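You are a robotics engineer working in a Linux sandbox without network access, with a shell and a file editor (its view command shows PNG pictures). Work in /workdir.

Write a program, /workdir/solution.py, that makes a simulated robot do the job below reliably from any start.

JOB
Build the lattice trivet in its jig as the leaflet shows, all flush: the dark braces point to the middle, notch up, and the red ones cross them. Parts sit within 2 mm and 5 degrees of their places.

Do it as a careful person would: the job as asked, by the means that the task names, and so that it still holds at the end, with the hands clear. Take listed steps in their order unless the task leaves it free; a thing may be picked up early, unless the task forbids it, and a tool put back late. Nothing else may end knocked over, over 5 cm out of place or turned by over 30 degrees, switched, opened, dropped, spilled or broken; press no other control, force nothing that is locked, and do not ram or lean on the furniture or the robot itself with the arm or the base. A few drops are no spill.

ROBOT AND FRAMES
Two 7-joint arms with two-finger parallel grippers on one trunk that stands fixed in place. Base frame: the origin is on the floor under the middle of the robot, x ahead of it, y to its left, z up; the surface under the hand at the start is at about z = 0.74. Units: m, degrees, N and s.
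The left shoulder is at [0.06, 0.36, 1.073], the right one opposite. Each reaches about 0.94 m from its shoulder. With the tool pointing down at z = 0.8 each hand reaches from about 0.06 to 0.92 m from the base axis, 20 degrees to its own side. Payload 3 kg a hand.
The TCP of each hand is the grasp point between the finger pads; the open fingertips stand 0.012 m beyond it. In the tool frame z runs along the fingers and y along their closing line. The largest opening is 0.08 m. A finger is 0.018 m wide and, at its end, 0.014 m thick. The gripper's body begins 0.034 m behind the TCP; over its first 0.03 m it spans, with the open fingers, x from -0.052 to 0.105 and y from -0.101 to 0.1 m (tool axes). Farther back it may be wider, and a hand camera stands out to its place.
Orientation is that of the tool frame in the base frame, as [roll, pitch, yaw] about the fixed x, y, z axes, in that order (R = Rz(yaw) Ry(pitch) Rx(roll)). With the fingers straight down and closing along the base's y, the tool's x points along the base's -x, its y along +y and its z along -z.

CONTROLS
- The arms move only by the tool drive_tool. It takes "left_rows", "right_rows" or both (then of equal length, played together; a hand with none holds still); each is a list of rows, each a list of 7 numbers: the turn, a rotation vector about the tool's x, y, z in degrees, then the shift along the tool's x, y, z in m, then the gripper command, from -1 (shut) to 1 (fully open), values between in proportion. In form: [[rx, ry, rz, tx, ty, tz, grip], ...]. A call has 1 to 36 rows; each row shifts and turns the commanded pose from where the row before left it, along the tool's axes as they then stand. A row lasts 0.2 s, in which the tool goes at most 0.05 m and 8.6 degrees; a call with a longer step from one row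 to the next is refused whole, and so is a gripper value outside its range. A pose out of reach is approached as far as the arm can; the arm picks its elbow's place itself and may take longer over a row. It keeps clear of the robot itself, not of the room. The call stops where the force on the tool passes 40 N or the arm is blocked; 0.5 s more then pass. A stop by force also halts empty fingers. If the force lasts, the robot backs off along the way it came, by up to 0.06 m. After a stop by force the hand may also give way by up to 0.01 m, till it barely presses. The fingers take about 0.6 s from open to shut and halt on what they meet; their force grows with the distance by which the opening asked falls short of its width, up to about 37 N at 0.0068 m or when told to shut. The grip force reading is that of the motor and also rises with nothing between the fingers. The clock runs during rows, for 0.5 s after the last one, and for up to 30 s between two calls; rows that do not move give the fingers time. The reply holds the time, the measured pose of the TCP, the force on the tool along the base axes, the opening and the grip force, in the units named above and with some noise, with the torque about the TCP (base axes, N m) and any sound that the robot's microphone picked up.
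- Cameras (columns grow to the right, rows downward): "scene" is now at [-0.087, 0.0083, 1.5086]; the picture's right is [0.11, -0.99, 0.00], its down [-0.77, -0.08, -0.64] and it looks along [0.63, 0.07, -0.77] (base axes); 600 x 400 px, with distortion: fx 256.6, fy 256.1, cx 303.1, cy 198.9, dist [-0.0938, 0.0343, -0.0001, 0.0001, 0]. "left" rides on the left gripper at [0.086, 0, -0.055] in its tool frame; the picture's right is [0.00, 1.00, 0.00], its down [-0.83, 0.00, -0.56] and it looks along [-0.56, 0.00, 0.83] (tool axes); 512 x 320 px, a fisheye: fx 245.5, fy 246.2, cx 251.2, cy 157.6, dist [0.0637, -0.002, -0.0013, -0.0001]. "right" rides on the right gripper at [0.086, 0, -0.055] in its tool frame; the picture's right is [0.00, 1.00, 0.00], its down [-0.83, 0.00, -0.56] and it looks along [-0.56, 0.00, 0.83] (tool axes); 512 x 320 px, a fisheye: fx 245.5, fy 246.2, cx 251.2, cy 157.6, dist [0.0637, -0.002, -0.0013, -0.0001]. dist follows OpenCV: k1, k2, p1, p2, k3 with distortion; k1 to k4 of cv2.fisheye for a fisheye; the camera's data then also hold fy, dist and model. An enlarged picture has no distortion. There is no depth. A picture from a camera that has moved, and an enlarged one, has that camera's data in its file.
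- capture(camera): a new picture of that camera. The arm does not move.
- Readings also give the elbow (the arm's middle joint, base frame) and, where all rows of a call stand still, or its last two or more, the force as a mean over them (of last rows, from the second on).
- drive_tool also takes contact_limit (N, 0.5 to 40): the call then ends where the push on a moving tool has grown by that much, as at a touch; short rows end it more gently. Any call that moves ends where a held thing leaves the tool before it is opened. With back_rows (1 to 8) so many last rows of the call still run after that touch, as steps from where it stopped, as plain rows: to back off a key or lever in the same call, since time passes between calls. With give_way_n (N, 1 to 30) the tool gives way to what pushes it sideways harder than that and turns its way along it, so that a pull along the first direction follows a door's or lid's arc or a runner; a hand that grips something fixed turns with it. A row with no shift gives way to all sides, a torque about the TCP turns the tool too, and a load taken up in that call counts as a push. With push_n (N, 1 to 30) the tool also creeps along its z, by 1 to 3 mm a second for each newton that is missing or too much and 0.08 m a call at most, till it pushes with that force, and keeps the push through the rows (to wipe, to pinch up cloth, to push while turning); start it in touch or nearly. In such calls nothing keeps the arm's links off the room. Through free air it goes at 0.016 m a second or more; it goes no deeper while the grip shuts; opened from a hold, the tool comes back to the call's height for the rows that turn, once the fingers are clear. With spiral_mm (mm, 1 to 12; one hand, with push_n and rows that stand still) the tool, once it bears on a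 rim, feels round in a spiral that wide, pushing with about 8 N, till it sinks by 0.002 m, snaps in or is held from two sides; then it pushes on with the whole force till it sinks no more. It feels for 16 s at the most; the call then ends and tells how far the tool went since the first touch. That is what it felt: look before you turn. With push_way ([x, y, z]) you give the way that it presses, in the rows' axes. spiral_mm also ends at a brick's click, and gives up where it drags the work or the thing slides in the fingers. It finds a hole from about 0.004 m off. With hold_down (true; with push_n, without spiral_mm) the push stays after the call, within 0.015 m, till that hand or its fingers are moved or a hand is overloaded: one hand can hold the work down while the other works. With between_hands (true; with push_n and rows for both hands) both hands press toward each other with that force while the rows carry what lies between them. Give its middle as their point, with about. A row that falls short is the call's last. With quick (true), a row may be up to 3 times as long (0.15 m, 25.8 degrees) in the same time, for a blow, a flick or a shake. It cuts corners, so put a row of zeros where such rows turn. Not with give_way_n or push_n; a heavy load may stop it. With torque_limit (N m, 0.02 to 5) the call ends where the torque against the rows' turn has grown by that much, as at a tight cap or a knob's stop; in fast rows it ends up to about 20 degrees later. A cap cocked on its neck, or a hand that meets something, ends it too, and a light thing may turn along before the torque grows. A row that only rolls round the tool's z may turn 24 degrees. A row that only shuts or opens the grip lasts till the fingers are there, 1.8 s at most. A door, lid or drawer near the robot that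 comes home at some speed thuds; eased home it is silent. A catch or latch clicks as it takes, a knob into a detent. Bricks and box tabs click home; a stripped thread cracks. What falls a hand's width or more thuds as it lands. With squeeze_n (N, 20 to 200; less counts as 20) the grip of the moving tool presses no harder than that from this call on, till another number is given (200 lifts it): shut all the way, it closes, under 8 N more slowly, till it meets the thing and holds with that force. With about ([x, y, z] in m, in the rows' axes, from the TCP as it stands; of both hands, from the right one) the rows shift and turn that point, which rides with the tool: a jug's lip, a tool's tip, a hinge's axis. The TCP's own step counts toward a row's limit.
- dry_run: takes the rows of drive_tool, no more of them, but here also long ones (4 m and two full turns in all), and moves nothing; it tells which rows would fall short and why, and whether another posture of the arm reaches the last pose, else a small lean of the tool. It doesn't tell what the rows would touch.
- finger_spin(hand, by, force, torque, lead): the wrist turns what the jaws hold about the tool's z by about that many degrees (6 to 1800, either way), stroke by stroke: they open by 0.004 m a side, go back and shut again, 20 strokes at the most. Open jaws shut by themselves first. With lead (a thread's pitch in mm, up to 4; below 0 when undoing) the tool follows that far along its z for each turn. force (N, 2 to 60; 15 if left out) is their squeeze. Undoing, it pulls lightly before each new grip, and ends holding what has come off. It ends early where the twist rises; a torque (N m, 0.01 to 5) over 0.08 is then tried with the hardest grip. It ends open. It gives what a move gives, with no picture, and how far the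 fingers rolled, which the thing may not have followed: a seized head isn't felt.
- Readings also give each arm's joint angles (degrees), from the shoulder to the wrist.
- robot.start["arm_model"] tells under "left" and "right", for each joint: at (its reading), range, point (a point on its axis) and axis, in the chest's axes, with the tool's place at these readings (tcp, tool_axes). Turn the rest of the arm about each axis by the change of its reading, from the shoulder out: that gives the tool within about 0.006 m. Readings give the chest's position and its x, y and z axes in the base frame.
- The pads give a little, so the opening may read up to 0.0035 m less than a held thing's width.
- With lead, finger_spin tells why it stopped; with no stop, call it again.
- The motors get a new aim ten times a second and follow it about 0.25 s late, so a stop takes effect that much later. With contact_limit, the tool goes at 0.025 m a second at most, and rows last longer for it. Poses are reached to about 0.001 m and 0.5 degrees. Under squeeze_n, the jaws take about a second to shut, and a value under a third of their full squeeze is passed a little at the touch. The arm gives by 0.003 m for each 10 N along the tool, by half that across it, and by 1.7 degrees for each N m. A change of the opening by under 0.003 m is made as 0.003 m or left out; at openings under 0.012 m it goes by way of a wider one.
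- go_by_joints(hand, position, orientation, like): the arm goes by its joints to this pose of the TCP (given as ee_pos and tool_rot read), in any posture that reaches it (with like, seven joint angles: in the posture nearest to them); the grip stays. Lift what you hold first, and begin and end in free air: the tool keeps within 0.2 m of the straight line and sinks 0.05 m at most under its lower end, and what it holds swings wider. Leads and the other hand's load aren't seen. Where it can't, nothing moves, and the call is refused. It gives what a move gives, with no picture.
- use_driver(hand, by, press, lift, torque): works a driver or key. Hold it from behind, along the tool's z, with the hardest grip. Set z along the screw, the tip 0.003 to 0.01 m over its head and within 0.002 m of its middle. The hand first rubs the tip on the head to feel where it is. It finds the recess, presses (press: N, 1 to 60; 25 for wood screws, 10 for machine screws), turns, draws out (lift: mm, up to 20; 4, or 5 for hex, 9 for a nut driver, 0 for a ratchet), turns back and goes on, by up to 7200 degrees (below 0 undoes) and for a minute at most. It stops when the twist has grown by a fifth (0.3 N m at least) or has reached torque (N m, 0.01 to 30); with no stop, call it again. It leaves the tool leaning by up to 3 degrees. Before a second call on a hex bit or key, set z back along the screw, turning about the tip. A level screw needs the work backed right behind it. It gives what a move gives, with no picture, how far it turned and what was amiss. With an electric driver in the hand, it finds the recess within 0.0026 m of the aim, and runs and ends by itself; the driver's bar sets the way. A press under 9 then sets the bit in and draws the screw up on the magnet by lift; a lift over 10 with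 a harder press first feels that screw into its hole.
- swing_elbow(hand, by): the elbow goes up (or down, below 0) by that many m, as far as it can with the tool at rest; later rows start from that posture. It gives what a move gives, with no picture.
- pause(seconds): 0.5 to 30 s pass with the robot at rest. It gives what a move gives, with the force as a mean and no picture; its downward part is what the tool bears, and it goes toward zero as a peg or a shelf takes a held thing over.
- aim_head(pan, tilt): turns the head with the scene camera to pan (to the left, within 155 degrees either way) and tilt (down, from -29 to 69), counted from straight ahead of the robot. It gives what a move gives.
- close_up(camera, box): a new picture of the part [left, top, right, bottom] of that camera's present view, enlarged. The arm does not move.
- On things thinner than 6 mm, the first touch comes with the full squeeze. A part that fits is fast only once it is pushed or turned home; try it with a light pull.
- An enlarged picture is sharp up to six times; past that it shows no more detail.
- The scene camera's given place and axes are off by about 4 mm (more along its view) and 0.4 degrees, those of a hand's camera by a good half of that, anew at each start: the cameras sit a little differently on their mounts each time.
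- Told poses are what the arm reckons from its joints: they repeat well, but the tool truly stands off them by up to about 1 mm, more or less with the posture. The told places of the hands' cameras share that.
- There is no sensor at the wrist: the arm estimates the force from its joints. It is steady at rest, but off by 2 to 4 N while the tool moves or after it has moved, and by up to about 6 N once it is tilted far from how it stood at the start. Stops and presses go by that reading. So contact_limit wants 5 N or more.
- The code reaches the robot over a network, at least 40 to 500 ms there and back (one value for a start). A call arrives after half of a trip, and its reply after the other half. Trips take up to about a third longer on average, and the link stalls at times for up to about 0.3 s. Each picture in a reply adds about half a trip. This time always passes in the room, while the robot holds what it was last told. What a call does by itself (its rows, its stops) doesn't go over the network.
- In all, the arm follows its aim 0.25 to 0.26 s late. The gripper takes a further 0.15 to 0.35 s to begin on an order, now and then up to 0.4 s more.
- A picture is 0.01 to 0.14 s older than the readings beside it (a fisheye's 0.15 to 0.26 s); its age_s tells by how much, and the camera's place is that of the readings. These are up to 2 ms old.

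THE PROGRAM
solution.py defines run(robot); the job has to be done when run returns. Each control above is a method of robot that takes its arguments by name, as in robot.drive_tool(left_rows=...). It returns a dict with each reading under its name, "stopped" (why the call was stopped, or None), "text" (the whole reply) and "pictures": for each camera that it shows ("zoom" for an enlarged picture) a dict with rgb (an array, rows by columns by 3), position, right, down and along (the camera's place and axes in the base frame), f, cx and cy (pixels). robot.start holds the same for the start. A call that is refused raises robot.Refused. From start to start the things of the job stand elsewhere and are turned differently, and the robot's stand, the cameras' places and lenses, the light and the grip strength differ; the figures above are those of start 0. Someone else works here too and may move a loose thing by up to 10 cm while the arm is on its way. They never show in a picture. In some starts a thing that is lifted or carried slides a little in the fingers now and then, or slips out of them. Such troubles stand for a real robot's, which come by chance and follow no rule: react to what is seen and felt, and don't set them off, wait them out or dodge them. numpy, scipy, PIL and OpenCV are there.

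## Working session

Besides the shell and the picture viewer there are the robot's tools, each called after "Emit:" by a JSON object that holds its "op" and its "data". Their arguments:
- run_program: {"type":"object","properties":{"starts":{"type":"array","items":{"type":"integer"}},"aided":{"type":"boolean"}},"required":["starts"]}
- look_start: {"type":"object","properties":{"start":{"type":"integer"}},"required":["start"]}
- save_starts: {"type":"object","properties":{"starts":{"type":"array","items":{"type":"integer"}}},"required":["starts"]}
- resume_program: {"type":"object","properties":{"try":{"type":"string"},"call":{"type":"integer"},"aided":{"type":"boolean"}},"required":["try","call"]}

Start 0 reads:
clock: 0.0
left_ee_pos: [0.4733, 0.3947, 0.9837]
left_tool_rot: [180.0, 0.1, -179.9]
left_wrist_force: [0.0, 0.0, 0.0]
left_wrist_torque: [0.0, 0.0, 0.0]
left_grip_width: 0.0799
left_gripper_force: 0.1
left_joint angles: [-6.7, -15.7, 2.0, 150.0, 0.8, 45.7, -5.2]
left_elbow: [0.054, 0.3559, 1.4001]
right_ee_pos: [0.4799, -0.0698, 1.0086]
right_tool_rot: [180.0, 0.0, 180.0]
right_wrist_force: [0.0, 0.0, 0.0]
right_wrist_torque: [0.0, 0.0, 0.0]
right_grip_width: 0.0799
right_gripper_force: 0.1
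right_joint angles: [30.3, -2.0, 4.4, 130.8, 0.2, 51.2, 34.5]
right_elbow: [0.118, -0.319, 1.3921]
chest position: [0.0001, 0.0, 1.0729]
chest axes: [[1.0, 0.0, 0.0], [0.0, 1.0, 0.0], [0.0, 0.0, 1.0]]
head pan, tilt: [6.2, 50.5]
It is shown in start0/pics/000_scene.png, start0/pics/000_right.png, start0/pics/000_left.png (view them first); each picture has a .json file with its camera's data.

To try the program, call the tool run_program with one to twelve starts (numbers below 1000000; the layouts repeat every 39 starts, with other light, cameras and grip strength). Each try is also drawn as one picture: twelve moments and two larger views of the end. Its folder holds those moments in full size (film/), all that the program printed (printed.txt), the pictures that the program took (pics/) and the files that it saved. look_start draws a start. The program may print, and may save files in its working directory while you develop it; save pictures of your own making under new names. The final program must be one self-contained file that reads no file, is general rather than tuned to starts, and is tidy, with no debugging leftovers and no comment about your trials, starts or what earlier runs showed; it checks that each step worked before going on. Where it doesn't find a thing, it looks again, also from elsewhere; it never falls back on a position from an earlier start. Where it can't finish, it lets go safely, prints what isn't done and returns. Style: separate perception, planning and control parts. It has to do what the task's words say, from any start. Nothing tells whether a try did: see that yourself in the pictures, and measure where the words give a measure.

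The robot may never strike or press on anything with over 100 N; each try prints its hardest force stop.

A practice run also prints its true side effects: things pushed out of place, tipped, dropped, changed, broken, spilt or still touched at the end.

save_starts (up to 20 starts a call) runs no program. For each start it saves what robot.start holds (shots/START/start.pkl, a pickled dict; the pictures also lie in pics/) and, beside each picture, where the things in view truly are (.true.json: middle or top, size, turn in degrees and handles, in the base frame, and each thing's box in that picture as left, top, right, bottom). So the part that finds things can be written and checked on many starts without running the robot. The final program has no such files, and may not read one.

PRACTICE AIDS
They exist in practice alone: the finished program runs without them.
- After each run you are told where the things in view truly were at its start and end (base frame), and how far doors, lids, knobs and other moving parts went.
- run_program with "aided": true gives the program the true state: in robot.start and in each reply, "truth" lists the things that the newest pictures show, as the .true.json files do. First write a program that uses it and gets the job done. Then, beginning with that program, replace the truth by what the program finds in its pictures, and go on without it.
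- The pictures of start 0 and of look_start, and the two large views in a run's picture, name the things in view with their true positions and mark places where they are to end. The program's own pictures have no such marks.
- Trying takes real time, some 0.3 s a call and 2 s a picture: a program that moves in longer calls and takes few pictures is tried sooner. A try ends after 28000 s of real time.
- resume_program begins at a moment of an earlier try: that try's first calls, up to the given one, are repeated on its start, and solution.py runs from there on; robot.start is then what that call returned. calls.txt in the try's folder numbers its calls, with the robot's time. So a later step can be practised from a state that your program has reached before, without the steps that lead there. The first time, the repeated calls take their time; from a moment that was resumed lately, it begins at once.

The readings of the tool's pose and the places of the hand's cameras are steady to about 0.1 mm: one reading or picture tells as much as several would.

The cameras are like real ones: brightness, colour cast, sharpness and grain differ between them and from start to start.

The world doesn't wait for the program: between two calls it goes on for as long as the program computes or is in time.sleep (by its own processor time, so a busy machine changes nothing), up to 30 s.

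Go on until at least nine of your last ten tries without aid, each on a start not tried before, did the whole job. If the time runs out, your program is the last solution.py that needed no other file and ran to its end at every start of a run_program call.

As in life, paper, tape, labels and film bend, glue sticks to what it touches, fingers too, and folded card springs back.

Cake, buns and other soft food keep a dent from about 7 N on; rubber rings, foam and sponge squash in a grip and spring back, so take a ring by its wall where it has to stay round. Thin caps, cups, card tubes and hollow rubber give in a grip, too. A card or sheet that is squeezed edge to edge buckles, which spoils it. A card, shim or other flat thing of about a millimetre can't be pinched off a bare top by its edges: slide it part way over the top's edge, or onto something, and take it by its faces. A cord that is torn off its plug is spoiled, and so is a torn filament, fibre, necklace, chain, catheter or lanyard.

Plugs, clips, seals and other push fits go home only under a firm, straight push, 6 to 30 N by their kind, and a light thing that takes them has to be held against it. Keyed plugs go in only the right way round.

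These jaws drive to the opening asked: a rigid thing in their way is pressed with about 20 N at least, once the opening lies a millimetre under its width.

```bash
cd /workdir; ls -laR . | head -50; cat start0/pics/*.json; nproc; free -g; python3 -c "import numpy, scipy, cv2, PIL; print(numpy.__version__, scipy.__version__, cv2.__version__, PIL.__version__)"; python3 --version
```

```text
.:
total 16
drwxr-xr-x  4 agent agent 4096 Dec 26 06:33 .
drwxr-xr-x 22 root  root  4096 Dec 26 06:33 ..
drwxr-xr-x  2 agent agent 4096 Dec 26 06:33 pics
drwxr-xr-x  3 agent agent 4096 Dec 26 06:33 start0

./pics:
total 8
drwxr-xr-x 2 agent agent 4096 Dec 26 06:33 .
drwxr-xr-x 4 agent agent 4096 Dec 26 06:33 ..

./start0:
total 12
drwxr-xr-x 3 agent agent 4096 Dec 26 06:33 .
drwxr-xr-x 4 agent agent 4096 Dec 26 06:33 ..
drwxr-xr-x 2 agent agent 4096 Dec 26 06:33 pics

./start0/pics:
total 760
drwxr-xr-x 2 agent agent   4096 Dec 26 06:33 .
drwxr-xr-x 3 agent agent   4096 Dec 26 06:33 ..
-rw-r--r-- 1 agent agent    269 Jan  1  1970 000_left.json
-rw-r--r-- 1 agent agent 199545 Jan  1  1970 000_left.png
-rw-r--r-- 1 agent agent    273 Jan  1  1970 000_right.json
-rw-r--r-- 1 agent agent 238959 Jan  1  1970 000_right.png
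-rw-r--r-- 1 agent agent    277 Jan  1  1970 000_scene.json
-rw-r--r-- 1 agent agent 315058 Jan  1  1970 000_scene.png
{"position": [0.3873, 0.3936, 1.0373], "right": [-0.0024, 1.0, -0.0], "down": [0.8261, 0.002, 0.5635], "along": [0.5635, 0.0013, -0.8261], "f": 245.5, "cx": 251.2, "cy": 157.6, "fy": 246.2, "dist": [0.0637, -0.002, -0.0013, -0.0001], "model": "fisheye", "age_s": 0.179}{"position": [0.3942, -0.0689, 1.0626], "right": [0.0001, 1.0, 0.0003], "down": [0.8268, -0.0003, 0.5625], "along": [0.5625, 0.0002, -0.8268], "f": 245.5, "cx": 251.2, "cy": 157.6, "fy": 246.2, "dist": [0.0637, -0.002, -0.0013, -0.0001], "model": "fisheye", "age_s": 0.231}{"position": [-0.087, 0.0083, 1.5086], "right": [0.1073, -0.9942, 0.0], "down": [-0.7668, -0.0827, -0.6366], "along": [0.6329, 0.0683, -0.7712], "f": 256.6, "cx": 303.1, "cy": 198.9, "fy": 256.1, "dist": [-0.0938, 0.0343, -0.0001, 0.0001, 0], "model": "radial", "age_s": 0.024}2
               total        used        free      shared  buff/cache   available
Mem:               3           0           3           0           0           3
Swap:              0           0           0
2.3.5 1.16.1 4.12.0 12.3.0
Python 3.13.15
```

View /workdir/start0/pics/000_scene.png

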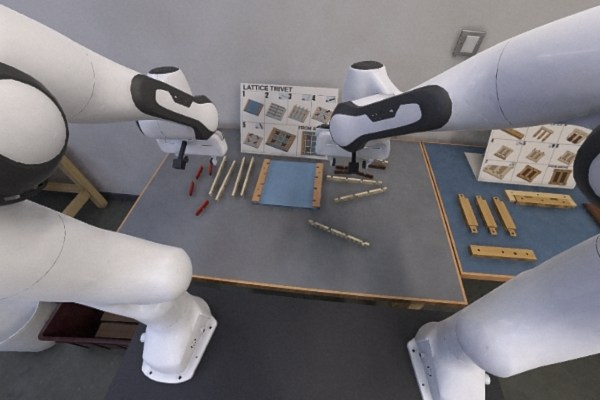

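View /workdir/start0/pics/000_right.png

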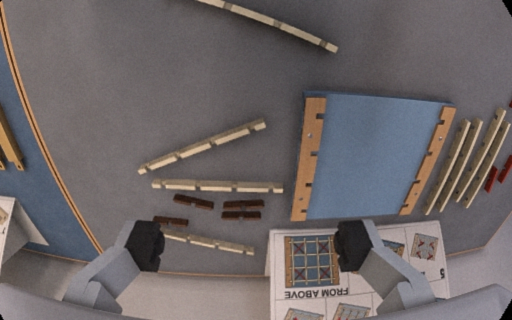

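View /workdir/start0/pics/000_left.png

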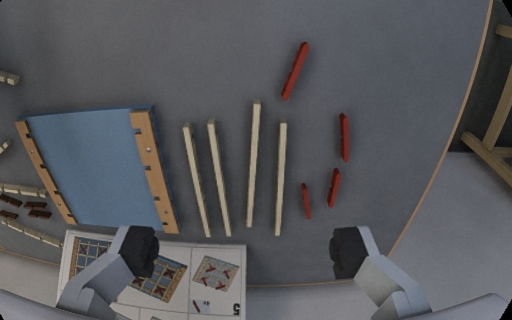

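Emit:
{"op": "look_start", "data": {"start": 0}}

```text
clock: 0.0
left_ee_pos: [0.4733, 0.3947, 0.9837]
left_tool_rot: [180.0, 0.1, -179.9]
left_wrist_force: [0.0, 0.0, 0.0]
left_wrist_torque: [0.0, 0.0, 0.0]
left_grip_width: 0.0799
left_gripper_force: 0.1
left_joint angles: [-6.7, -15.7, 2.0, 150.0, 0.8, 45.7, -5.2]
left_elbow: [0.054, 0.3559, 1.4001]
right_ee_pos: [0.4799, -0.0698, 1.0086]
right_tool_rot: [180.0, 0.0, 180.0]
right_wrist_force: [0.0, 0.0, 0.0]
right_wrist_torque: [0.0, 0.0, 0.0]
right_grip_width: 0.0799
right_gripper_force: 0.1
right_joint angles: [30.3, -2.0, 4.4, 130.8, 0.2, 51.2, 34.5]
right_elbow: [0.118, -0.319, 1.3921]
chest position: [0.0001, 0.0, 1.0729]
chest axes: [[1.0, 0.0, 0.0], [0.0, 1.0, 0.0], [0.0, 0.0, 1.0]]
head pan, tilt: [6.2, 50.5]
pictures: runs/001_start0/pics/000_scene.png, runs/001_start0/pics/000_right.png, runs/001_start0/pics/000_left.png
```

Emit:
{"op": "save_starts", "data": {"starts": [0,1,2,3,4,5,6,7,8,9,10,11,12,13,14,15,16,17,18,19]}}

```text
shots/0: start.pkl, 
shots/1: start.pkl, pics/000_scene.true.json, pics/000_right.true.json, pics/000_left.true.json
shots/2: start.pkl, 
shots/3: start.pkl, pics/000_scene.true.json, pics/000_right.true.json, pics/000_left.true.json
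shots/4: start.pkl, 
shots/5: start.pkl, pics/000_scene.true.json, pics/000_right.true.json, pics/000_left.true.json
shots/6: start.pkl, 
shots/7: start.pkl, pics/000_scene.true.json, pics/000_right.true.json, pics/000_left.true.json
shots/8: start.pkl, 
shots/9: start.pkl, 
shots/10: start.pkl, 
shots/11: start.pkl, 
shots/12: start.pkl, 
shots/13: start.pkl, pics/000_scene.true.json, pics/000_right.true.json, pics/000_left.true.json
shots/14: start.pkl, 
shots/15: start.pkl, 
shots/16: start.pkl, 
shots/17: start.pkl, pics/000_scene.true.json, pics/000_right.true.json, pics/000_left.true.json
shots/18: start.pkl, 
shots/19: start.pkl, 
```

```bash
cd /workdir; find shots runs -type f | head -150; cat shots/1/pics/000_scene.true.json; echo; cat shots/1/pics/000_left.true.json
```

```text
shots/3/start.pkl
shots/3/pics/000_scene.png
shots/3/pics/000_left.json
shots/3/pics/000_left.png
shots/3/pics/000_scene.json
shots/3/pics/000_scene.true.json
shots/3/pics/000_right.true.json
shots/3/pics/000_right.png
shots/3/pics/000_left.true.json
shots/3/pics/000_right.json
shots/8/start.pkl
shots/8/pics/000_scene.png
shots/8/pics/000_left.json
shots/8/pics/000_left.png
shots/8/pics/000_scene.json
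shots/8/pics/000_right.png
shots/8/pics/000_right.json
shots/5/start.pkl
shots/5/pics/000_scene.png
shots/5/pics/000_left.json
shots/5/pics/000_left.png
shots/5/pics/000_scene.json
shots/5/pics/000_scene.true.json
shots/5/pics/000_right.true.json
shots/5/pics/000_right.png
shots/5/pics/000_left.true.json
shots/5/pics/000_right.json
shots/17/start.pkl
shots/17/pics/000_scene.png
shots/17/pics/000_left.json
shots/17/pics/000_left.png
shots/17/pics/000_scene.json
shots/17/pics/000_scene.true.json
shots/17/pics/000_right.true.json
shots/17/pics/000_right.png
shots/17/pics/000_left.true.json
shots/17/pics/000_right.json
shots/9/start.pkl
shots/9/pics/000_scene.png
shots/9/pics/000_left.json
shots/9/pics/000_left.png
shots/9/pics/000_scene.json
shots/9/pics/000_right.png
shots/9/pics/000_right.json
shots/2/start.pkl
shots/2/pics/000_scene.png
shots/2/pics/000_left.json
shots/2/pics/000_left.png
shots/2/pics/000_scene.json
shots/2/pics/000_right.png
shots/2/pics/000_right.json
shots/11/start.pkl
shots/11/pics/000_scene.png
shots/11/pics/000_left.json
shots/11/pics/000_left.png
shots/11/pics/000_scene.json
shots/11/pics/000_right.png
shots/11/pics/000_right.json
shots/13/start.pkl
shots/13/pics/000_scene.png
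shots/13/pics/000_left.json
shots/13/pics/000_left.png
shots/13/pics/000_scene.json
shots/13/pics/000_scene.true.json
shots/13/pics/000_right.true.json
shots/13/pics/000_right.png
shots/13/pics/000_left.true.json
shots/13/pics/000_right.json
shots/6/start.pkl
shots/6/pics/000_scene.png
shots/6/pics/000_left.json
shots/6/pics/000_left.png
shots/6/pics/000_scene.json
shots/6/pics/000_right.png
shots/6/pics/000_right.json
shots/14/start.pkl
shots/14/pics/000_scene.png
shots/14/pics/000_left.json
shots/14/pics/000_left.png
shots/14/pics/000_scene.json
shots/14/pics/000_right.png
shots/14/pics/000_right.json
shots/19/start.pkl
shots/19/pics/000_scene.png
shots/19/pics/000_left.json
shots/19/pics/000_left.png
shots/19/pics/000_scene.json
shots/19/pics/000_right.png
shots/19/pics/000_right.json
shots/7/start.pkl
shots/7/pics/000_scene.png
shots/7/pics/000_left.json
shots/7/pics/000_left.png
shots/7/pics/000_scene.json
shots/7/pics/000_scene.true.json
shots/7/pics/000_right.true.json
shots/7/pics/000_right.png
shots/7/pics/000_left.true.json
shots/7/pics/000_right.json
shots/0/start.pkl
shots/0/pics/000_scene.png
shots/0/pics/000_left.json
shots/0/pics/000_left.png
shots/0/pics/000_scene.json
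shots/0/pics/000_right.png
shots/0/pics/000_right.json
shots/10/start.pkl
shots/10/pics/000_scene.png
shots/10/pics/000_left.json
shots/10/pics/000_left.png
shots/10/pics/000_scene.json
shots/10/pics/000_right.png
shots/10/pics/000_right.json
shots/18/start.pkl
shots/18/pics/000_scene.png
shots/18/pics/000_left.json
shots/18/pics/000_left.png
shots/18/pics/000_scene.json
shots/18/pics/000_right.png
shots/18/pics/000_right.json
shots/15/start.pkl
shots/15/pics/000_scene.png
shots/15/pics/000_left.json
shots/15/pics/000_left.png
shots/15/pics/000_scene.json
shots/15/pics/000_right.png
shots/15/pics/000_right.json
shots/12/start.pkl
shots/12/pics/000_scene.png
shots/12/pics/000_left.json
shots/12/pics/000_left.png
shots/12/pics/000_scene.json
shots/12/pics/000_right.png
shots/12/pics/000_right.json
shots/16/start.pkl
shots/16/pics/000_scene.png
shots/16/pics/000_left.json
shots/16/pics/000_left.png
shots/16/pics/000_scene.json
shots/16/pics/000_right.png
shots/16/pics/000_right.json
shots/4/start.pkl
shots/4/pics/000_scene.png
shots/4/pics/000_left.json
shots/4/pics/000_left.png
shots/4/pics/000_scene.json
shots/4/pics/000_right.png
shots/4/pics/000_right.json
shots/1/start.pkl
shots/1/pics/000_scene.png
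{"time_s": 0.0, "things": [{"name": "lattice bar", "centre": [0.443, -0.095, 0.748], "size": [0.226, 0.008, 0.017], "yaw": 93.0, "tilt": 0, "foot_top_z": [0.74, 0.757], "box": [286, 238, 364, 250]}, {"name": "lattice bar", "centre": [0.664, 0.193, 0.749], "size": [0.226, 0.008, 0.017], "yaw": -1.0, "tilt": 180, "foot_top_z": [0.74, 0.757], "box": [227, 169, 239, 221]}, {"name": "dark brace", "centre": [0.756, -0.185, 0.748], "size": [0.075, 0.007, 0.017], "yaw": -106.0, "tilt": 0, "foot_top_z": [0.74, 0.757], "box": [332, 167, 353, 174]}, {"name": "red brace", "centre": [0.585, 0.419, 0.748], "size": [0.075, 0.007, 0.017], "yaw": -10.0, "tilt": 180, "foot_top_z": [0.74, 0.757], "box": [154, 203, 167, 224]}, {"name": "lattice bar", "centre": [0.501, -0.27, 0.748], "size": [0.226, 0.008, 0.017], "yaw": -90.0, "tilt": 0, "foot_top_z": [0.74, 0.757], "box": [343, 221, 417, 229]}, {"name": "lattice bar", "centre": [0.654, 0.253, 0.749], "size": [0.226, 0.008, 0.017], "yaw": 0.0, "tilt": 180, "foot_top_z": [0.74, 0.757], "box": [208, 170, 221, 224]}, {"name": "dark brace", "centre": [0.761, -0.283, 0.748], "size": [0.075, 0.007, 0.017], "yaw": 62.0, "tilt": 0, "foot_top_z": [0.74, 0.757], "box": [359, 163, 380, 174]}, {"name": "red brace", "centre": [0.523, 0.287, 0.748], "size": [0.075, 0.007, 0.017], "yaw": -16.0, "tilt": 180, "foot_top_z": [0.74, 0.757], "box": [191, 216, 204, 238]}, {"name": "lattice bar", "centre": [0.672, -0.241, 0.748], "size": [0.226, 0.008, 0.017], "yaw": -115.0, "tilt": 0, "foot_top_z": [0.74, 0.757], "box": [329, 175, 395, 198]}, {"name": "lattice bar", "centre": [0.801, 0.293, 0.749], "size": [0.226, 0.008, 0.017], "yaw": -1.0, "tilt": 180, "foot_top_z": [0.74, 0.757], "box": [203, 145, 216, 190]}, {"name": "dark brace", "centre": [0.796, -0.167, 0.748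], "size": [0.075, 0.007, 0.017], "yaw": -93.0, "tilt": 0, "foot_top_z": [0.74, 0.757], "box": [325, 161, 346, 165]}, {"name": "red brace", "centre": [0.79, 0.442, 0.748], "size": [0.075, 0.007, 0.017], "yaw": -19.0, "tilt": 180, "foot_top_z": [0.74, 0.757], "box": [162, 162, 173, 178]}, {"name": "lattice bar", "centre": [0.574, -0.254, 0.748], "size": [0.226, 0.008, 0.017], "yaw": 93.0, "tilt": 0, "foot_top_z": [0.74, 0.757], "box": [335, 202, 405, 213]}, {"name": "lattice bar", "centre": [0.692, 0.334, 0.749], "size": [0.226, 0.008, 0.017], "yaw": -8.0, "tilt": 180, "foot_top_z": [0.74, 0.757], "box": [179, 164, 204, 215]}, {"name": "dark brace", "centre": [0.935, -0.282, 0.748], "size": [0.075, 0.007, 0.017], "yaw": 116.0, "tilt": 0, "foot_top_z": [0.74, 0.757]}, {"name": "red brace", "centre": [0.776, 0.389, 0.748], "size": [0.075, 0.007, 0.017], "yaw": -7.0, "tilt": 180, "foot_top_z": [0.74, 0.757], "box": [177, 164, 187, 181]}]}
{"time_s": 0.0, "things": [{"name": "lattice bar", "centre": [0.443, -0.095, 0.748], "size": [0.226, 0.008, 0.017], "yaw": 93.0, "tilt": 0, "foot_top_z": [0.74, 0.757], "box": [-38, 39, 45, 79]}, {"name": "lattice bar", "centre": [0.664, 0.193, 0.749], "size": [0.226, 0.008, 0.017], "yaw": -1.0, "tilt": 180, "foot_top_z": [0.74, 0.757], "box": [155, 104, 184, 223]}, {"name": "dark brace", "centre": [0.756, -0.185, 0.748], "size": [0.075, 0.007, 0.017], "yaw": -106.0, "tilt": 0, "foot_top_z": [0.74, 0.757], "box": [19, 192, 46, 209]}, {"name": "red brace", "centre": [0.585, 0.419, 0.748], "size": [0.075, 0.007, 0.017], "yaw": -10.0, "tilt": 180, "foot_top_z": [0.74, 0.757], "box": [307, 102, 330, 153]}, {"name": "lattice bar", "centre": [0.501, -0.27, 0.748], "size": [0.226, 0.008, 0.017], "yaw": -90.0, "tilt": 0, "foot_top_z": [0.74, 0.757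], "box": [-46, 92, -7, 108]}, {"name": "lattice bar", "centre": [0.654, 0.253, 0.749], "size": [0.226, 0.008, 0.017], "yaw": 0.0, "tilt": 180, "foot_top_z": [0.74, 0.757], "box": [195, 97, 215, 220]}, {"name": "dark brace", "centre": [0.761, -0.283, 0.748], "size": [0.075, 0.007, 0.017], "yaw": 62.0, "tilt": 0, "foot_top_z": [0.74, 0.757], "box": [-3, 190, 22, 208]}, {"name": "red brace", "centre": [0.523, 0.287, 0.748], "size": [0.075, 0.007, 0.017], "yaw": -16.0, "tilt": 180, "foot_top_z": [0.74, 0.757], "box": [214, 57, 232, 114]}, {"name": "lattice bar", "centre": [0.672, -0.241, 0.748], "size": [0.226, 0.008, 0.017], "yaw": -115.0, "tilt": 0, "foot_top_z": [0.74, 0.757], "box": [-32, 148, 41, 194]}, {"name": "lattice bar", "centre": [0.801, 0.293, 0.749], "size": [0.226, 0.008, 0.017], "yaw": -1.0, "tilt": 180, "foot_top_z": [0.74, 0.757], "box": [230, 181, 238, 263]}, {"name": "dark brace", "centre": [0.796, -0.167, 0.748], "size": [0.075, 0.007, 0.017], "yaw": -93.0, "tilt": 0, "foot_top_z": [0.74, 0.757], "box": [33, 208, 59, 220]}, {"name": "red brace", "centre": [0.79, 0.442, 0.748], "size": [0.075, 0.007, 0.017], "yaw": -19.0, "tilt": 180, "foot_top_z": [0.74, 0.757], "box": [302, 209, 324, 239]}, {"name": "lattice bar", "centre": [0.574, -0.254, 0.748], "size": [0.226, 0.008, 0.017], "yaw": 93.0, "tilt": 0, "foot_top_z": [0.74, 0.757], "box": [-45, 125, 10, 141]}, {"name": "lattice bar", "centre": [0.692, 0.334, 0.749], "size": [0.226, 0.008, 0.017], "yaw": -8.0, "tilt": 180, "foot_top_z": [0.74, 0.757], "box": [245, 122, 273, 233]}, {"name": "dark brace", "centre": [0.935, -0.282, 0.748], "size": [0.075, 0.007, 0.017], "yaw": 116.0, "tilt": 0, "foot_top_z": [0.74, 0.757], "box": [34, 239, 44, 250]}, {"name": "red brace", "centre": [0.776, 0.389, 0.748], "size":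 [0.075, 0.007, 0.017], "yaw": -7.0, "tilt": 180, "foot_top_z": [0.74, 0.757], "box": [280, 202, 292, 235]}]}
```

View /workdir/runs/001_start0/pics/000_scene.png

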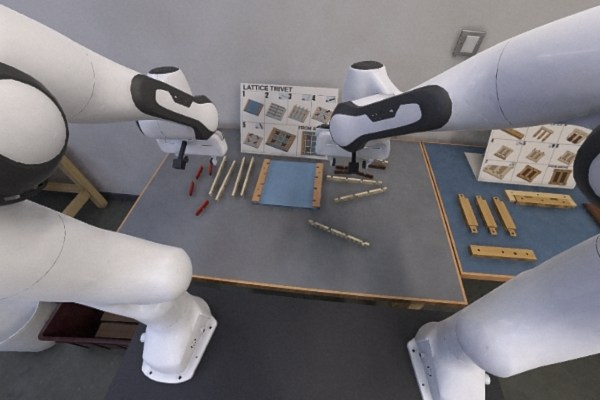

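```bash
cd /workdir; python3 -c "
import pickle
s=pickle.load(open('shots/1/start.pkl','rb'))
for k,v in s.items():
    if k=='pictures':
        for c,p in v.items():
            print(c,{kk:(vv if kk!='rgb' else vv.shape) for kk,vv in p.items()})
    else: print(k,repr(v))
"
python3 -c "
from PIL import Image
for b in range(0,20,10):
    W=Image.new('RGB',(1800,4*330))
    for i in range(10):
        im=Image.open(f'shots/{b+i}/pics/000_scene.png').crop((120,70,480,290)).resize((540,330),Image.LANCZOS)
        W.paste(im,((i%3)*600,(i//3)*330))
    W.save(f'/tmp/m{b}.png')
"
```

```text
stopped None
text 'clock: 0.0\nleft_ee_pos: [0.5096, 0.3227, 1.0029]\nleft_tool_rot: [180.0, 0.1, 179.9]\nleft_wrist_force: [0.0, 0.0, 0.0]\nleft_wrist_torque: [0.0, 0.0, 0.0]\nleft_grip_width: 0.0801\nleft_gripper_force: 0.0\nleft_joint angles: [0.4, -11.4, 4.3, 142.3, 1.1, 49.0, 3.8]\nleft_elbow: [0.0783, 0.3538, 1.399]\nright_ee_pos: [0.5137, -0.187, 1.0163]\nright_tool_rot: [-180.0, 0.0, -179.9]\nright_wrist_force: [0.0, 0.0, 0.0]\nright_wrist_torque: [0.0, 0.0, 0.0]\nright_grip_width: 0.0801\nright_gripper_force: 0.1\nright_joint angles: [15.2, -6.7, 5.6, 134.9, 0.8, 51.7, 20.2]\nright_elbow: [0.101, -0.34, 1.396]\nchest position: [0.0001, 0.0001, 1.073]\nchest axes: [[1.0, 0.0, 0.0], [0.0, 1.0, 0.0], [0.0, 0.0, 1.0]]\nhead pan, tilt: [-2.7, 47.4]'
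clock 0.0
left_ee_pos [0.5096, 0.3227, 1.0029]
left_tool_rot [180.0, 0.1, 179.9]
left_wrist_force [0.0, 0.0, 0.0]
left_wrist_torque [0.0, 0.0, 0.0]
left_grip_width 0.0801
left_gripper_force 0.0
left_joint angles [0.4, -11.4, 4.3, 142.3, 1.1, 49.0, 3.8]
left_elbow [0.0783, 0.3538, 1.399]
right_ee_pos [0.5137, -0.187, 1.0163]
right_tool_rot [-180.0, 0.0, -179.9]
right_wrist_force [0.0, 0.0, 0.0]
right_wrist_torque [0.0, 0.0, 0.0]
right_grip_width 0.0801
right_gripper_force 0.1
right_joint angles [15.2, -6.7, 5.6, 134.9, 0.8, 51.7, 20.2]
right_elbow [0.101, -0.34, 1.396]
chest position [0.0001, 0.0001, 1.073]
chest axes [[1.0, 0.0, 0.0], [0.0, 1.0, 0.0], [0.0, 0.0, 1.0]]
head pan, tilt [-2.7, 47.4]
scene {'position': array([-0.0839, -0.0037,  1.5128]), 'right': array([-0.0466, -0.9989,  0.    ]), 'down': array([-0.7347,  0.0343, -0.6775]), 'along': array([ 0.6768, -0.0316, -0.7355]), 'f': 319.4, 'cx': 303.1, 'cy': 198.9, 'fy': 318.8, 'dist': array([-0.0938,  0.0343, -0.0001,  0.0001,  0.    ]), 'model': 'radial', 'age_s': 0.048, 'rgb': (400, 600, 3)}
right {'position': array([ 0.4285, -0.1864,  1.0705]), 'right': array([-6.e-04,  1.e+00, -0.e+00]), 'down': array([8.274e-01, 4.000e-04, 5.615e-01]), 'along': array([ 5.615e-01,  4.000e-04, -8.274e-01]), 'f': 245.5, 'cx': 251.2, 'cy': 157.6, 'fy': 246.2, 'dist': array([ 0.0637, -0.002 , -0.0013, -0.0001]), 'model': 'fisheye', 'age_s': 0.24, 'rgb': (320, 512, 3)}
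left {'position': array([0.4234, 0.3221, 1.0566]), 'right': array([ 1.5e-03,  1.0e+00, -6.0e-04]), 'down': array([ 0.8267, -0.0009,  0.5626]), 'along': array([ 0.5626, -0.0013, -0.8267]), 'f': 245.5, 'cx': 251.2, 'cy': 157.6, 'fy': 246.2, 'dist': array([ 0.0637, -0.002 , -0.0013, -0.0001]), 'model': 'fisheye', 'age_s': 0.223, 'rgb': (320, 512, 3)}
arm_model {'left': {'at': [0.45, -11.38, 4.27, 142.27, 1.13, 49.01, 3.83], 'range': [[-164.0, 164.0], [-99.0, 99.0], [-164.0, 164.0], [6.0, 174.0], [-164.0, 164.0], [-33.0, 179.0], [-209.0, 119.0]], 'point': [[0.06, 0.36, 0.0], [0.06, 0.36, 0.0], [-0.0024, 0.3605, 0.3098], [0.0782, 0.3537, 0.326], [0.4215, 0.3287, 0.1369], [0.4215, 0.3287, 0.1369], [0.5095, 0.3226, 0.03]], 'axis': [[0.0, 0.0, -1.0], [0.0078, 1.0, 0.0], [0.1973, -0.0015, -0.9803], [0.0808, 0.9966, 0.0147], [-0.754, 0.0515, 0.6549], [0.0679, 0.9977, -0.0002], [-0.0013, 0.0003, 1.0]], 'slides': [False, False, False, False, False, False, False], 'tcp': [0.5096, 0.3226, -0.07], 'tool_axes': [[-1.0, 0.0012, -0.0013], [0.0012, 1.0, -0.0003], [0.0013, -0.0003, -1.0]]}, 'right': {'at': [15.19, -6.69, 5.62, 134.95, 0.83, 51.72, 20.19], 'range': [[-164.0, 164.0], [-99.0, 99.0], [-164.0, 164.0], [6.0, 174.0], [-164.0, 164.0], [-33.0, 179.0], [-209.0, 119.0]], 'point': [[0.06, -0.36, 0.0], [0.06, -0.36, 0.0], [0.0245, -0.3697, 0.3138], [0.101, -0.3405, 0.3234], [0.4314, -0.2173, 0.1503], [0.4314, -0.2173, 0.1503], [0.5139, -0.1869, 0.0433]], 'axis': [[0.0, 0.0, 1.0], [-0.262, 0.9651, 0.0], [-0.1125, -0.0305, 0.9932], [-0.3545, 0.935, -0.0114], [0.7364, 0.2717, -0.6195], [-0.3462, 0.9382, 0.0], [0.0, -0.0001, -1.0]], 'slides': [False, False, False, False, False, False, False], 'tcp': [0.5139, -0.1869, -0.0567], 'tool_axes': [[-1.0, -0.0011, 0.0], [-0.0011, 1.0, -0.0001], [0.0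, -0.0001, -1.0]]}}
```

View /tmp/m0.png

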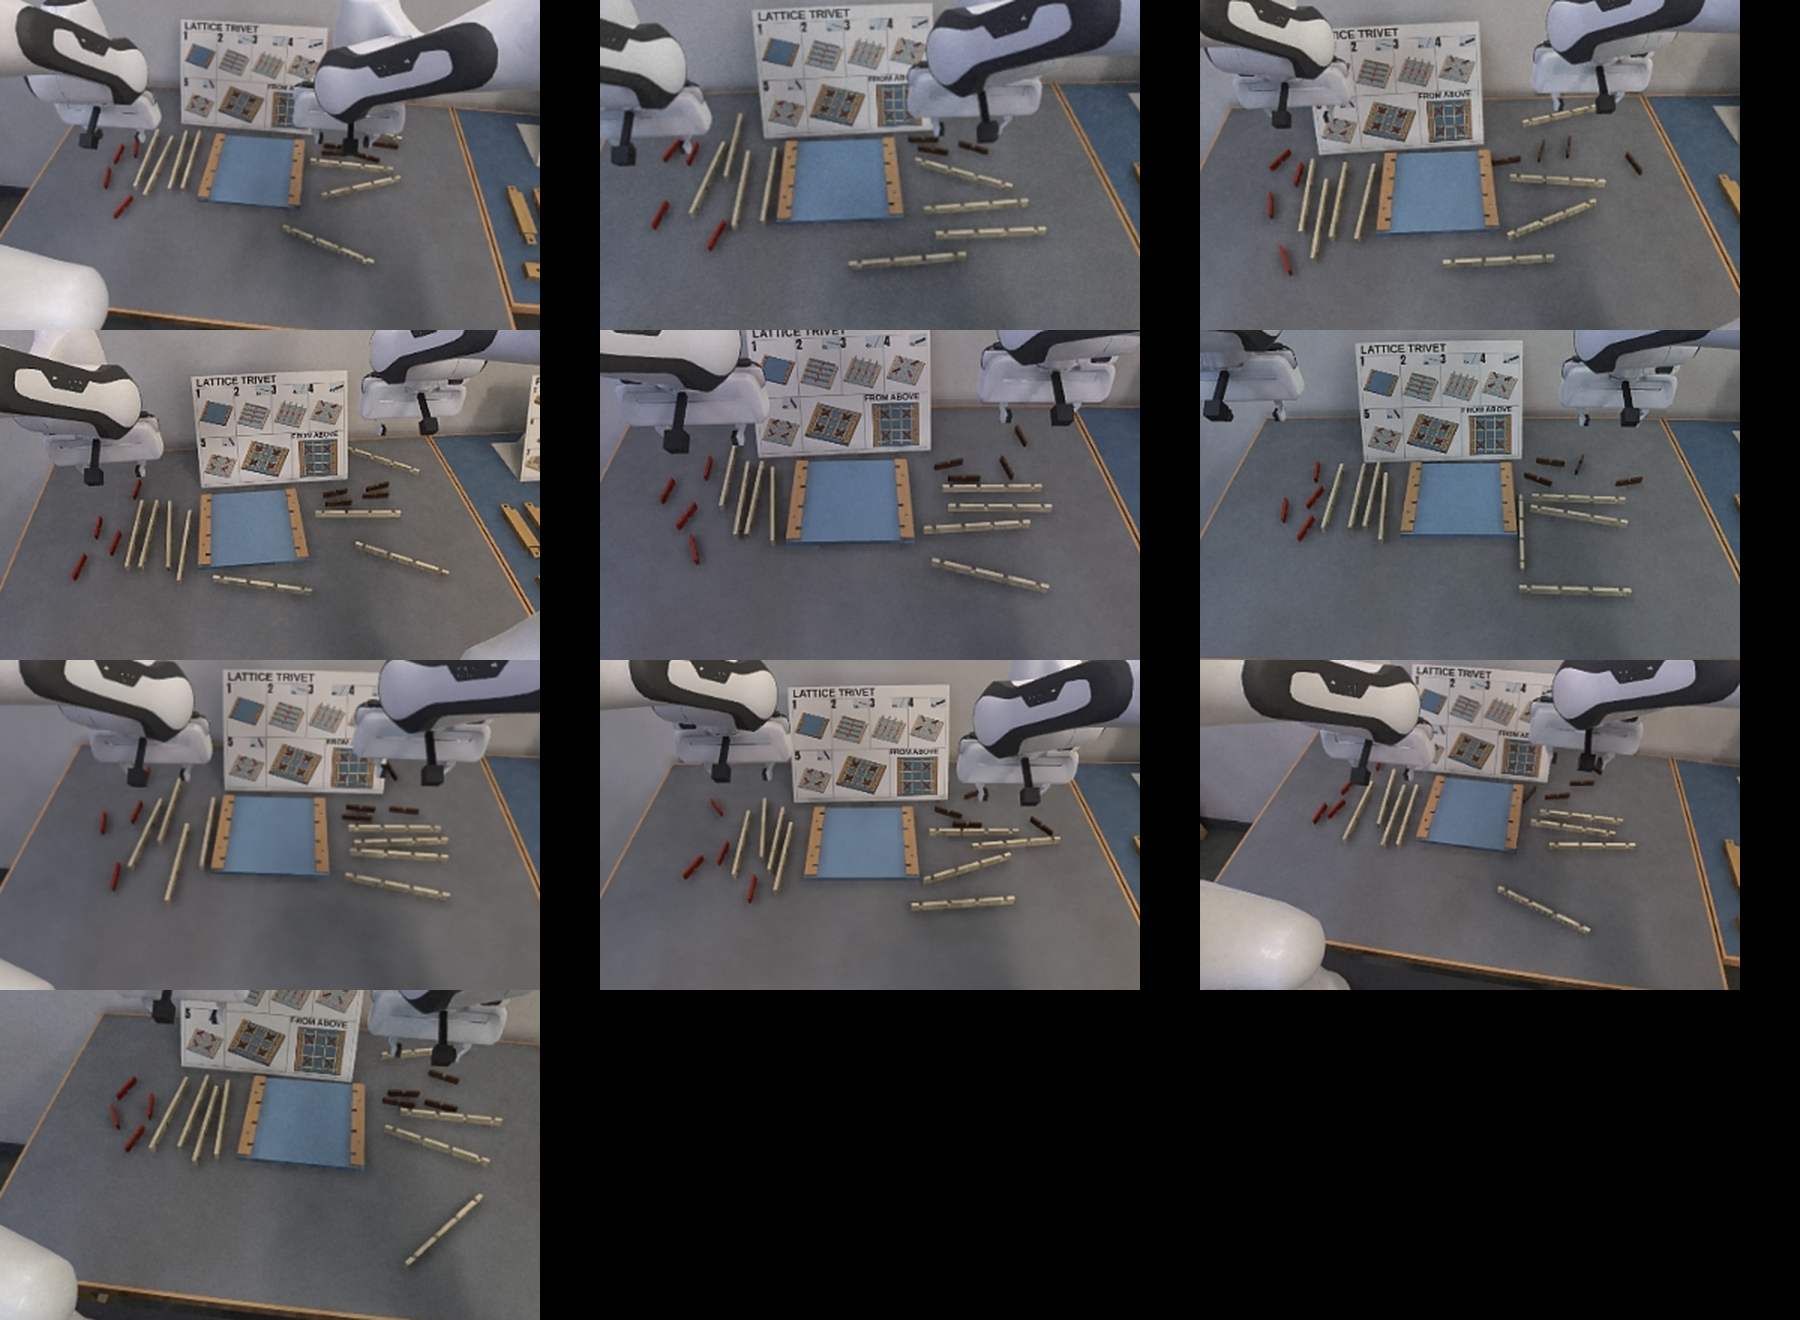

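View /tmp/m10.png

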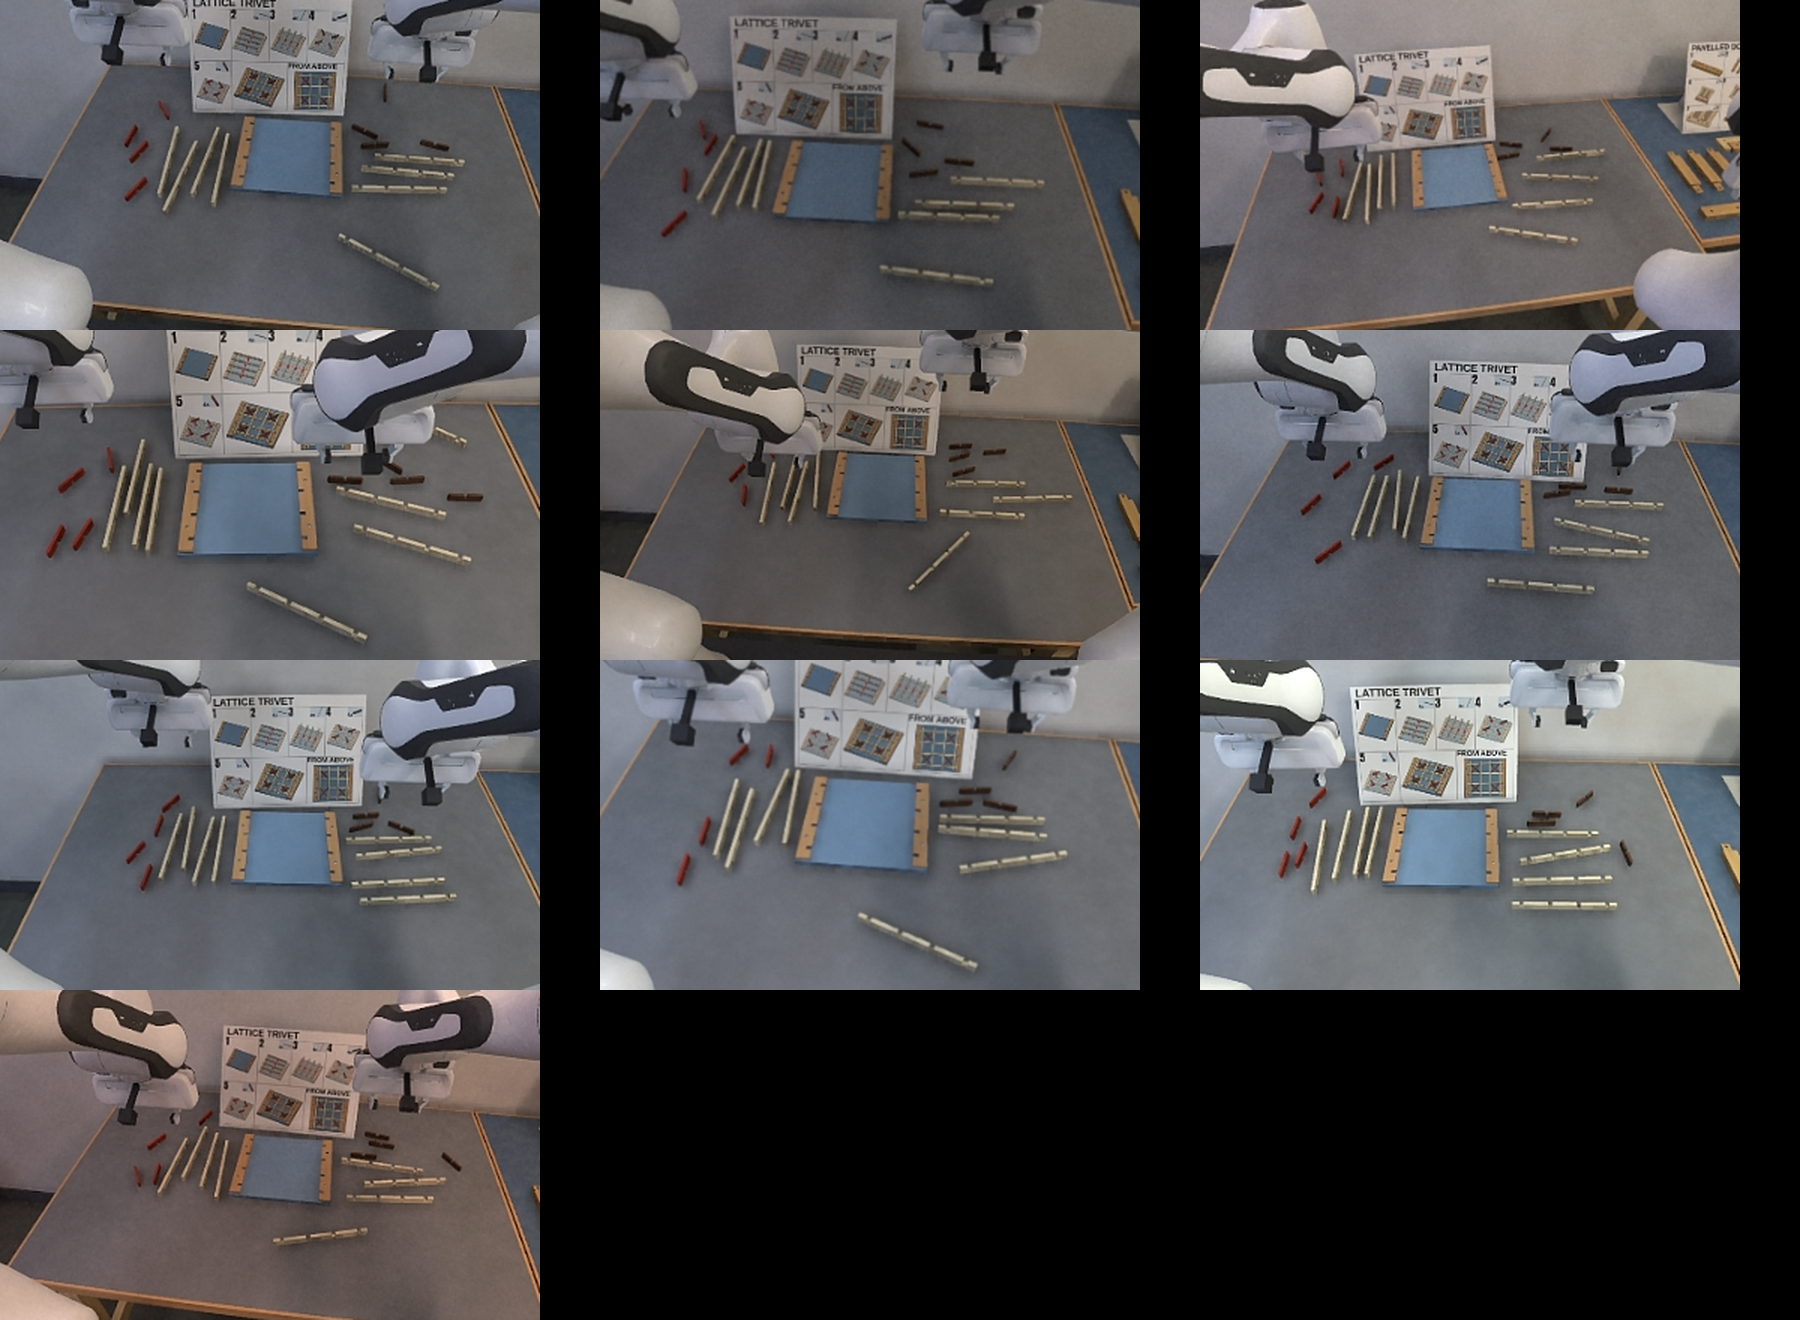

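```bash
mkdir -p /workdir/dev; cd /workdir; cat > solution.py <<'EOF'
import numpy as np, pickle
from scipy.spatial.transform import Rotation as Rot
def R_of(rpy): return Rot.from_euler('xyz', rpy, degrees=True).as_matrix()
def run(robot):
    st=[robot.start]
    def go(hand,p,rpy,grip=1):
        for it in range(2):
            r=st[0]; p0=np.array(r[hand+'_ee_pos']); R0=R_of(r[hand+'_tool_rot']); R1=R_of(rpy)
            rv=Rot.from_matrix(R0.T@R1).as_rotvec(degrees=True); d=np.array(p)-p0
            n=int(max(1,np.ceil(np.linalg.norm(d)/0.04),np.ceil(np.linalg.norm(rv)/7)))
            rows=[];R=R0
            for i in range(n):
                rows.append([*(rv/n),*(R.T@d/n),grip]); R=R@Rot.from_rotvec(rv/n,degrees=True).as_matrix()
            st[0]=robot.drive_tool(**{hand+'_rows':[[float(x) for x in r] for r in rows]})
            print(hand,p,st[0][hand+'_ee_pos'],st[0][hand+'_tool_rot'],st[0]['stopped'],list(st[0]['pictures']),st[0]['clock'])
        return st[0]
    print(robot.start.get('truth'))
    r=go('right',[0.62,0.03,1.0],[180,-25,180])
    print(r['text'])
    def cu(cam,box):
        r=robot.close_up(camera=cam,box=box); print({k:(v if k!='rgb' else v.shape) for k,v in r['pictures']['zoom'].items()}); return r
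    r=robot.capture(camera='right'); print(r['text'])
    r=cu('right',[128,80,384,240]); print(r['text'])
    go('right',[0.70,0.03,0.90],[180,-40,180])
    robot.capture(camera='right')
    cu('right',[128,60,384,220])
    go('right',[0.72,0.0,0.88],[180,34,180])
    robot.capture(camera='right')
    cu('right',[100,40,400,280])
    go('right',[0.62,-0.09,0.84],[180,0,180])
    robot.capture(camera='right')
    cu('right',[170,60,330,220])
    go('right',[0.78,-0.2,0.83],[180,0,180])
    robot.capture(camera='right')
    cu('right',[170,100,330,220])
    go('right',[0.5,-0.3,1.0],[180,0,180])
    cu('scene',[220,70,350,165])
    go('left',[0.585,0.419,0.80],[180,0,270])
    robot.capture(camera='left')
    cu('left',[170,100,330,220])
EOF
```

```text
(no output)
```

Emit:
{"op": "run_program", "data": {"starts": [1], "aided": true}}

```text
start 1: the program ran to its end; ended at 27 s after 27 calls; force stops 0; side effects: none; picture: runs/003_start1/film.png
truly, at the start (base frame, m): lattice bar middle [0.443, -0.095, 0.748], turned 93.0 degrees; lattice bar middle [0.664, 0.193, 0.749], turned -1.0 degrees; dark brace middle [0.756, -0.185, 0.748], turned -106.0 degrees; red brace middle [0.585, 0.419, 0.748], turned -10.0 degrees; lattice bar middle [0.501, -0.27, 0.748], turned -90.0 degrees; lattice bar middle [0.654, 0.253, 0.749], turned 0.0 degrees; dark brace middle [0.761, -0.283, 0.748], turned 62.0 degrees; red brace middle [0.523, 0.287, 0.748], turned -16.0 degrees; lattice bar middle [0.672, -0.241, 0.748], turned -115.0 degrees; lattice bar middle [0.801, 0.293, 0.749], turned -1.0 degrees; dark brace middle [0.796, -0.167, 0.748], turned -93.0 degrees; red brace middle [0.79, 0.442, 0.748], turned -19.0 degrees; lattice bar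 middle [0.574, -0.254, 0.748], turned 93.0 degrees; lattice bar middle [0.692, 0.334, 0.749], turned -8.0 degrees; dark brace middle [0.935, -0.282, 0.748], turned 116.0 degrees; red brace middle [0.776, 0.389, 0.748], turned -7.0 degrees
truly, at the end (base frame, m): lattice bar middle [0.443, -0.095, 0.748], turned 93.0 degrees; lattice bar middle [0.664, 0.193, 0.749], turned -1.0 degrees; dark brace middle [0.756, -0.185, 0.748], turned -106.0 degrees; red brace middle [0.585, 0.419, 0.748], turned -10.0 degrees; lattice bar middle [0.501, -0.27, 0.748], turned -90.0 degrees; lattice bar middle [0.654, 0.253, 0.749], turned 0.0 degrees; dark brace middle [0.761, -0.283, 0.748], turned 62.0 degrees; red brace middle [0.523, 0.287, 0.748], turned -16.0 degrees; lattice bar middle [0.672, -0.241, 0.748], turned -115.0 degrees; lattice bar middle [0.801, 0.293, 0.749], turned -1.0 degrees; dark brace middle [0.796, -0.167, 0.748], turned -93.0 degrees; red brace middle [0.79, 0.442, 0.748], turned -19.0 degrees; lattice bar middle [0.574, -0.254, 0.748], turned 93.0 degrees; lattice bar middle [0.692, 0.334, 0.749], turned -8.0 degrees; dark brace middle [0.935, -0.282, 0.748], turned 116.0 degrees; red brace middle [0.776, 0.389, 0.748], turned -7.0 degrees
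7
right [0.7, 0.03, 0.9] [0.6447, 0.0303, 0.9684] [-180.0, -29.5, -179.9] None [] 7.5
{'position': array([0.5973, 0.0309, 1.0578]), 'right': array([-8.e-04,  1.e+00, -5.e-04]), 'down': array([9.966e-01, 8.000e-04, 8.210e-02]), 'along': array([ 8.210e-02, -5.000e-04, -9.966e-01]), 'f': 433.0, 'cx': 244.5, 'cy': 292.9, 'age_s': 0.232, 'rgb': (512, 512, 3)}
right [0.72, 0.0, 0.88] [0.7199, -0.0005, 0.8806] [179.9, 34.0, 179.8] None [] 10.8
right [0.72, 0.0, 0.88] [0.7198, 0.001, 0.8797] [180.0, 34.0, 179.9] None [] 11.8
{'position': array([0.6188, 0.0016, 0.8767]), 'right': array([ 0.003 ,  1.    , -0.0011]), 'down': array([ 3.714e-01, -1.000e-04,  9.285e-01]), 'along': array([ 0.9285, -0.0032, -0.3714]), 'f': 346.9, 'cx': 258.4, 'cy': 251.0, 'age_s': 0.251, 'rgb': (512, 512, 3)}
right [0.62, -0.09, 0.84] [0.6209, -0.0912, 0.8403] [179.8, 0.2, -179.5] None [] 14.1
right [0.62, -0.09, 0.84] [0.6198, -0.0895, 0.8393] [-179.7, 0.2, 180.0] None [] 15.0
{'position': array([ 0.5346, -0.0889,  0.8932]), 'right': array([ 0.0015,  1.    , -0.0051]), 'down': array([0.8258, 0.0016, 0.5639]), 'along': array([ 0.5639, -0.005 , -0.8258]), 'f': 728.8, 'cx': 259.8, 'cy': 314.6, 'age_s': 0.253, 'rgb': (512, 512, 3)}
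right [0.78, -0.2, 0.83] [0.7786, -0.2009, 0.8295] [-179.8, -0.5, 179.6] None [] 17.2
right [0.78, -0.2, 0.83] [0.7803, -0.2003, 0.8294] [179.8, 0.2, -179.9] None [] 18.1
{'position': array([ 0.6948, -0.2001,  0.8834]), 'right': array([-8.0e-04,  1.0e+00,  3.6e-03]), 'down': array([ 0.8253, -0.0014,  0.5647]), 'along': array([ 0.5647,  0.0035, -0.8253]), 'f': 749.2, 'cx': 259.9, 'cy': 247.9, 'age_s': 0.252, 'rgb': (512, 512, 3)}
right [0.5, -0.3, 1.0] [0.5003, -0.3, 0.9992] [179.7, 0.4, -179.9] None [] 21.1
right [0.5, -0.3, 1.0] [0.5002, -0.3002, 1.0012] [-179.7, -0.3, -179.9] None [] 22.0
{'position': array([-0.0839, -0.0037,  1.5128]), 'right': array([-0.0466, -0.9989,  0.    ]), 'down': array([-0.7347,  0.0343, -0.6775]), 'along': array([ 0.6768, -0.0316, -0.7355]), 'f': 1291.4, 'cx': 375.0, 'cy': 533.1, 'age_s': 0.041, 'rgb': (396, 600, 3)}
left [0.585, 0.419, 0.8] [0.5851, 0.4191, 0.8] [179.9, 0.1, -89.8] None [] 25.7
left [0.585, 0.419, 0.8] [0.5849, 0.419, 0.8001] [179.9, 0.1, -89.9] None [] 26.6
{'position': array([0.5845, 0.3329, 0.8542]), 'right': array([-1.    , -0.0021,  0.0027]), 'down': array([-2.000e-04,  8.258e-01,  5.640e-01]), 'along': array([-0.0034,  0.564 , -0.8258]), 'f': 749.2, 'cx': 259.9, 'cy': 247.9, 'age_s': 0.24, 'rgb': (512, 512, 3)}
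```

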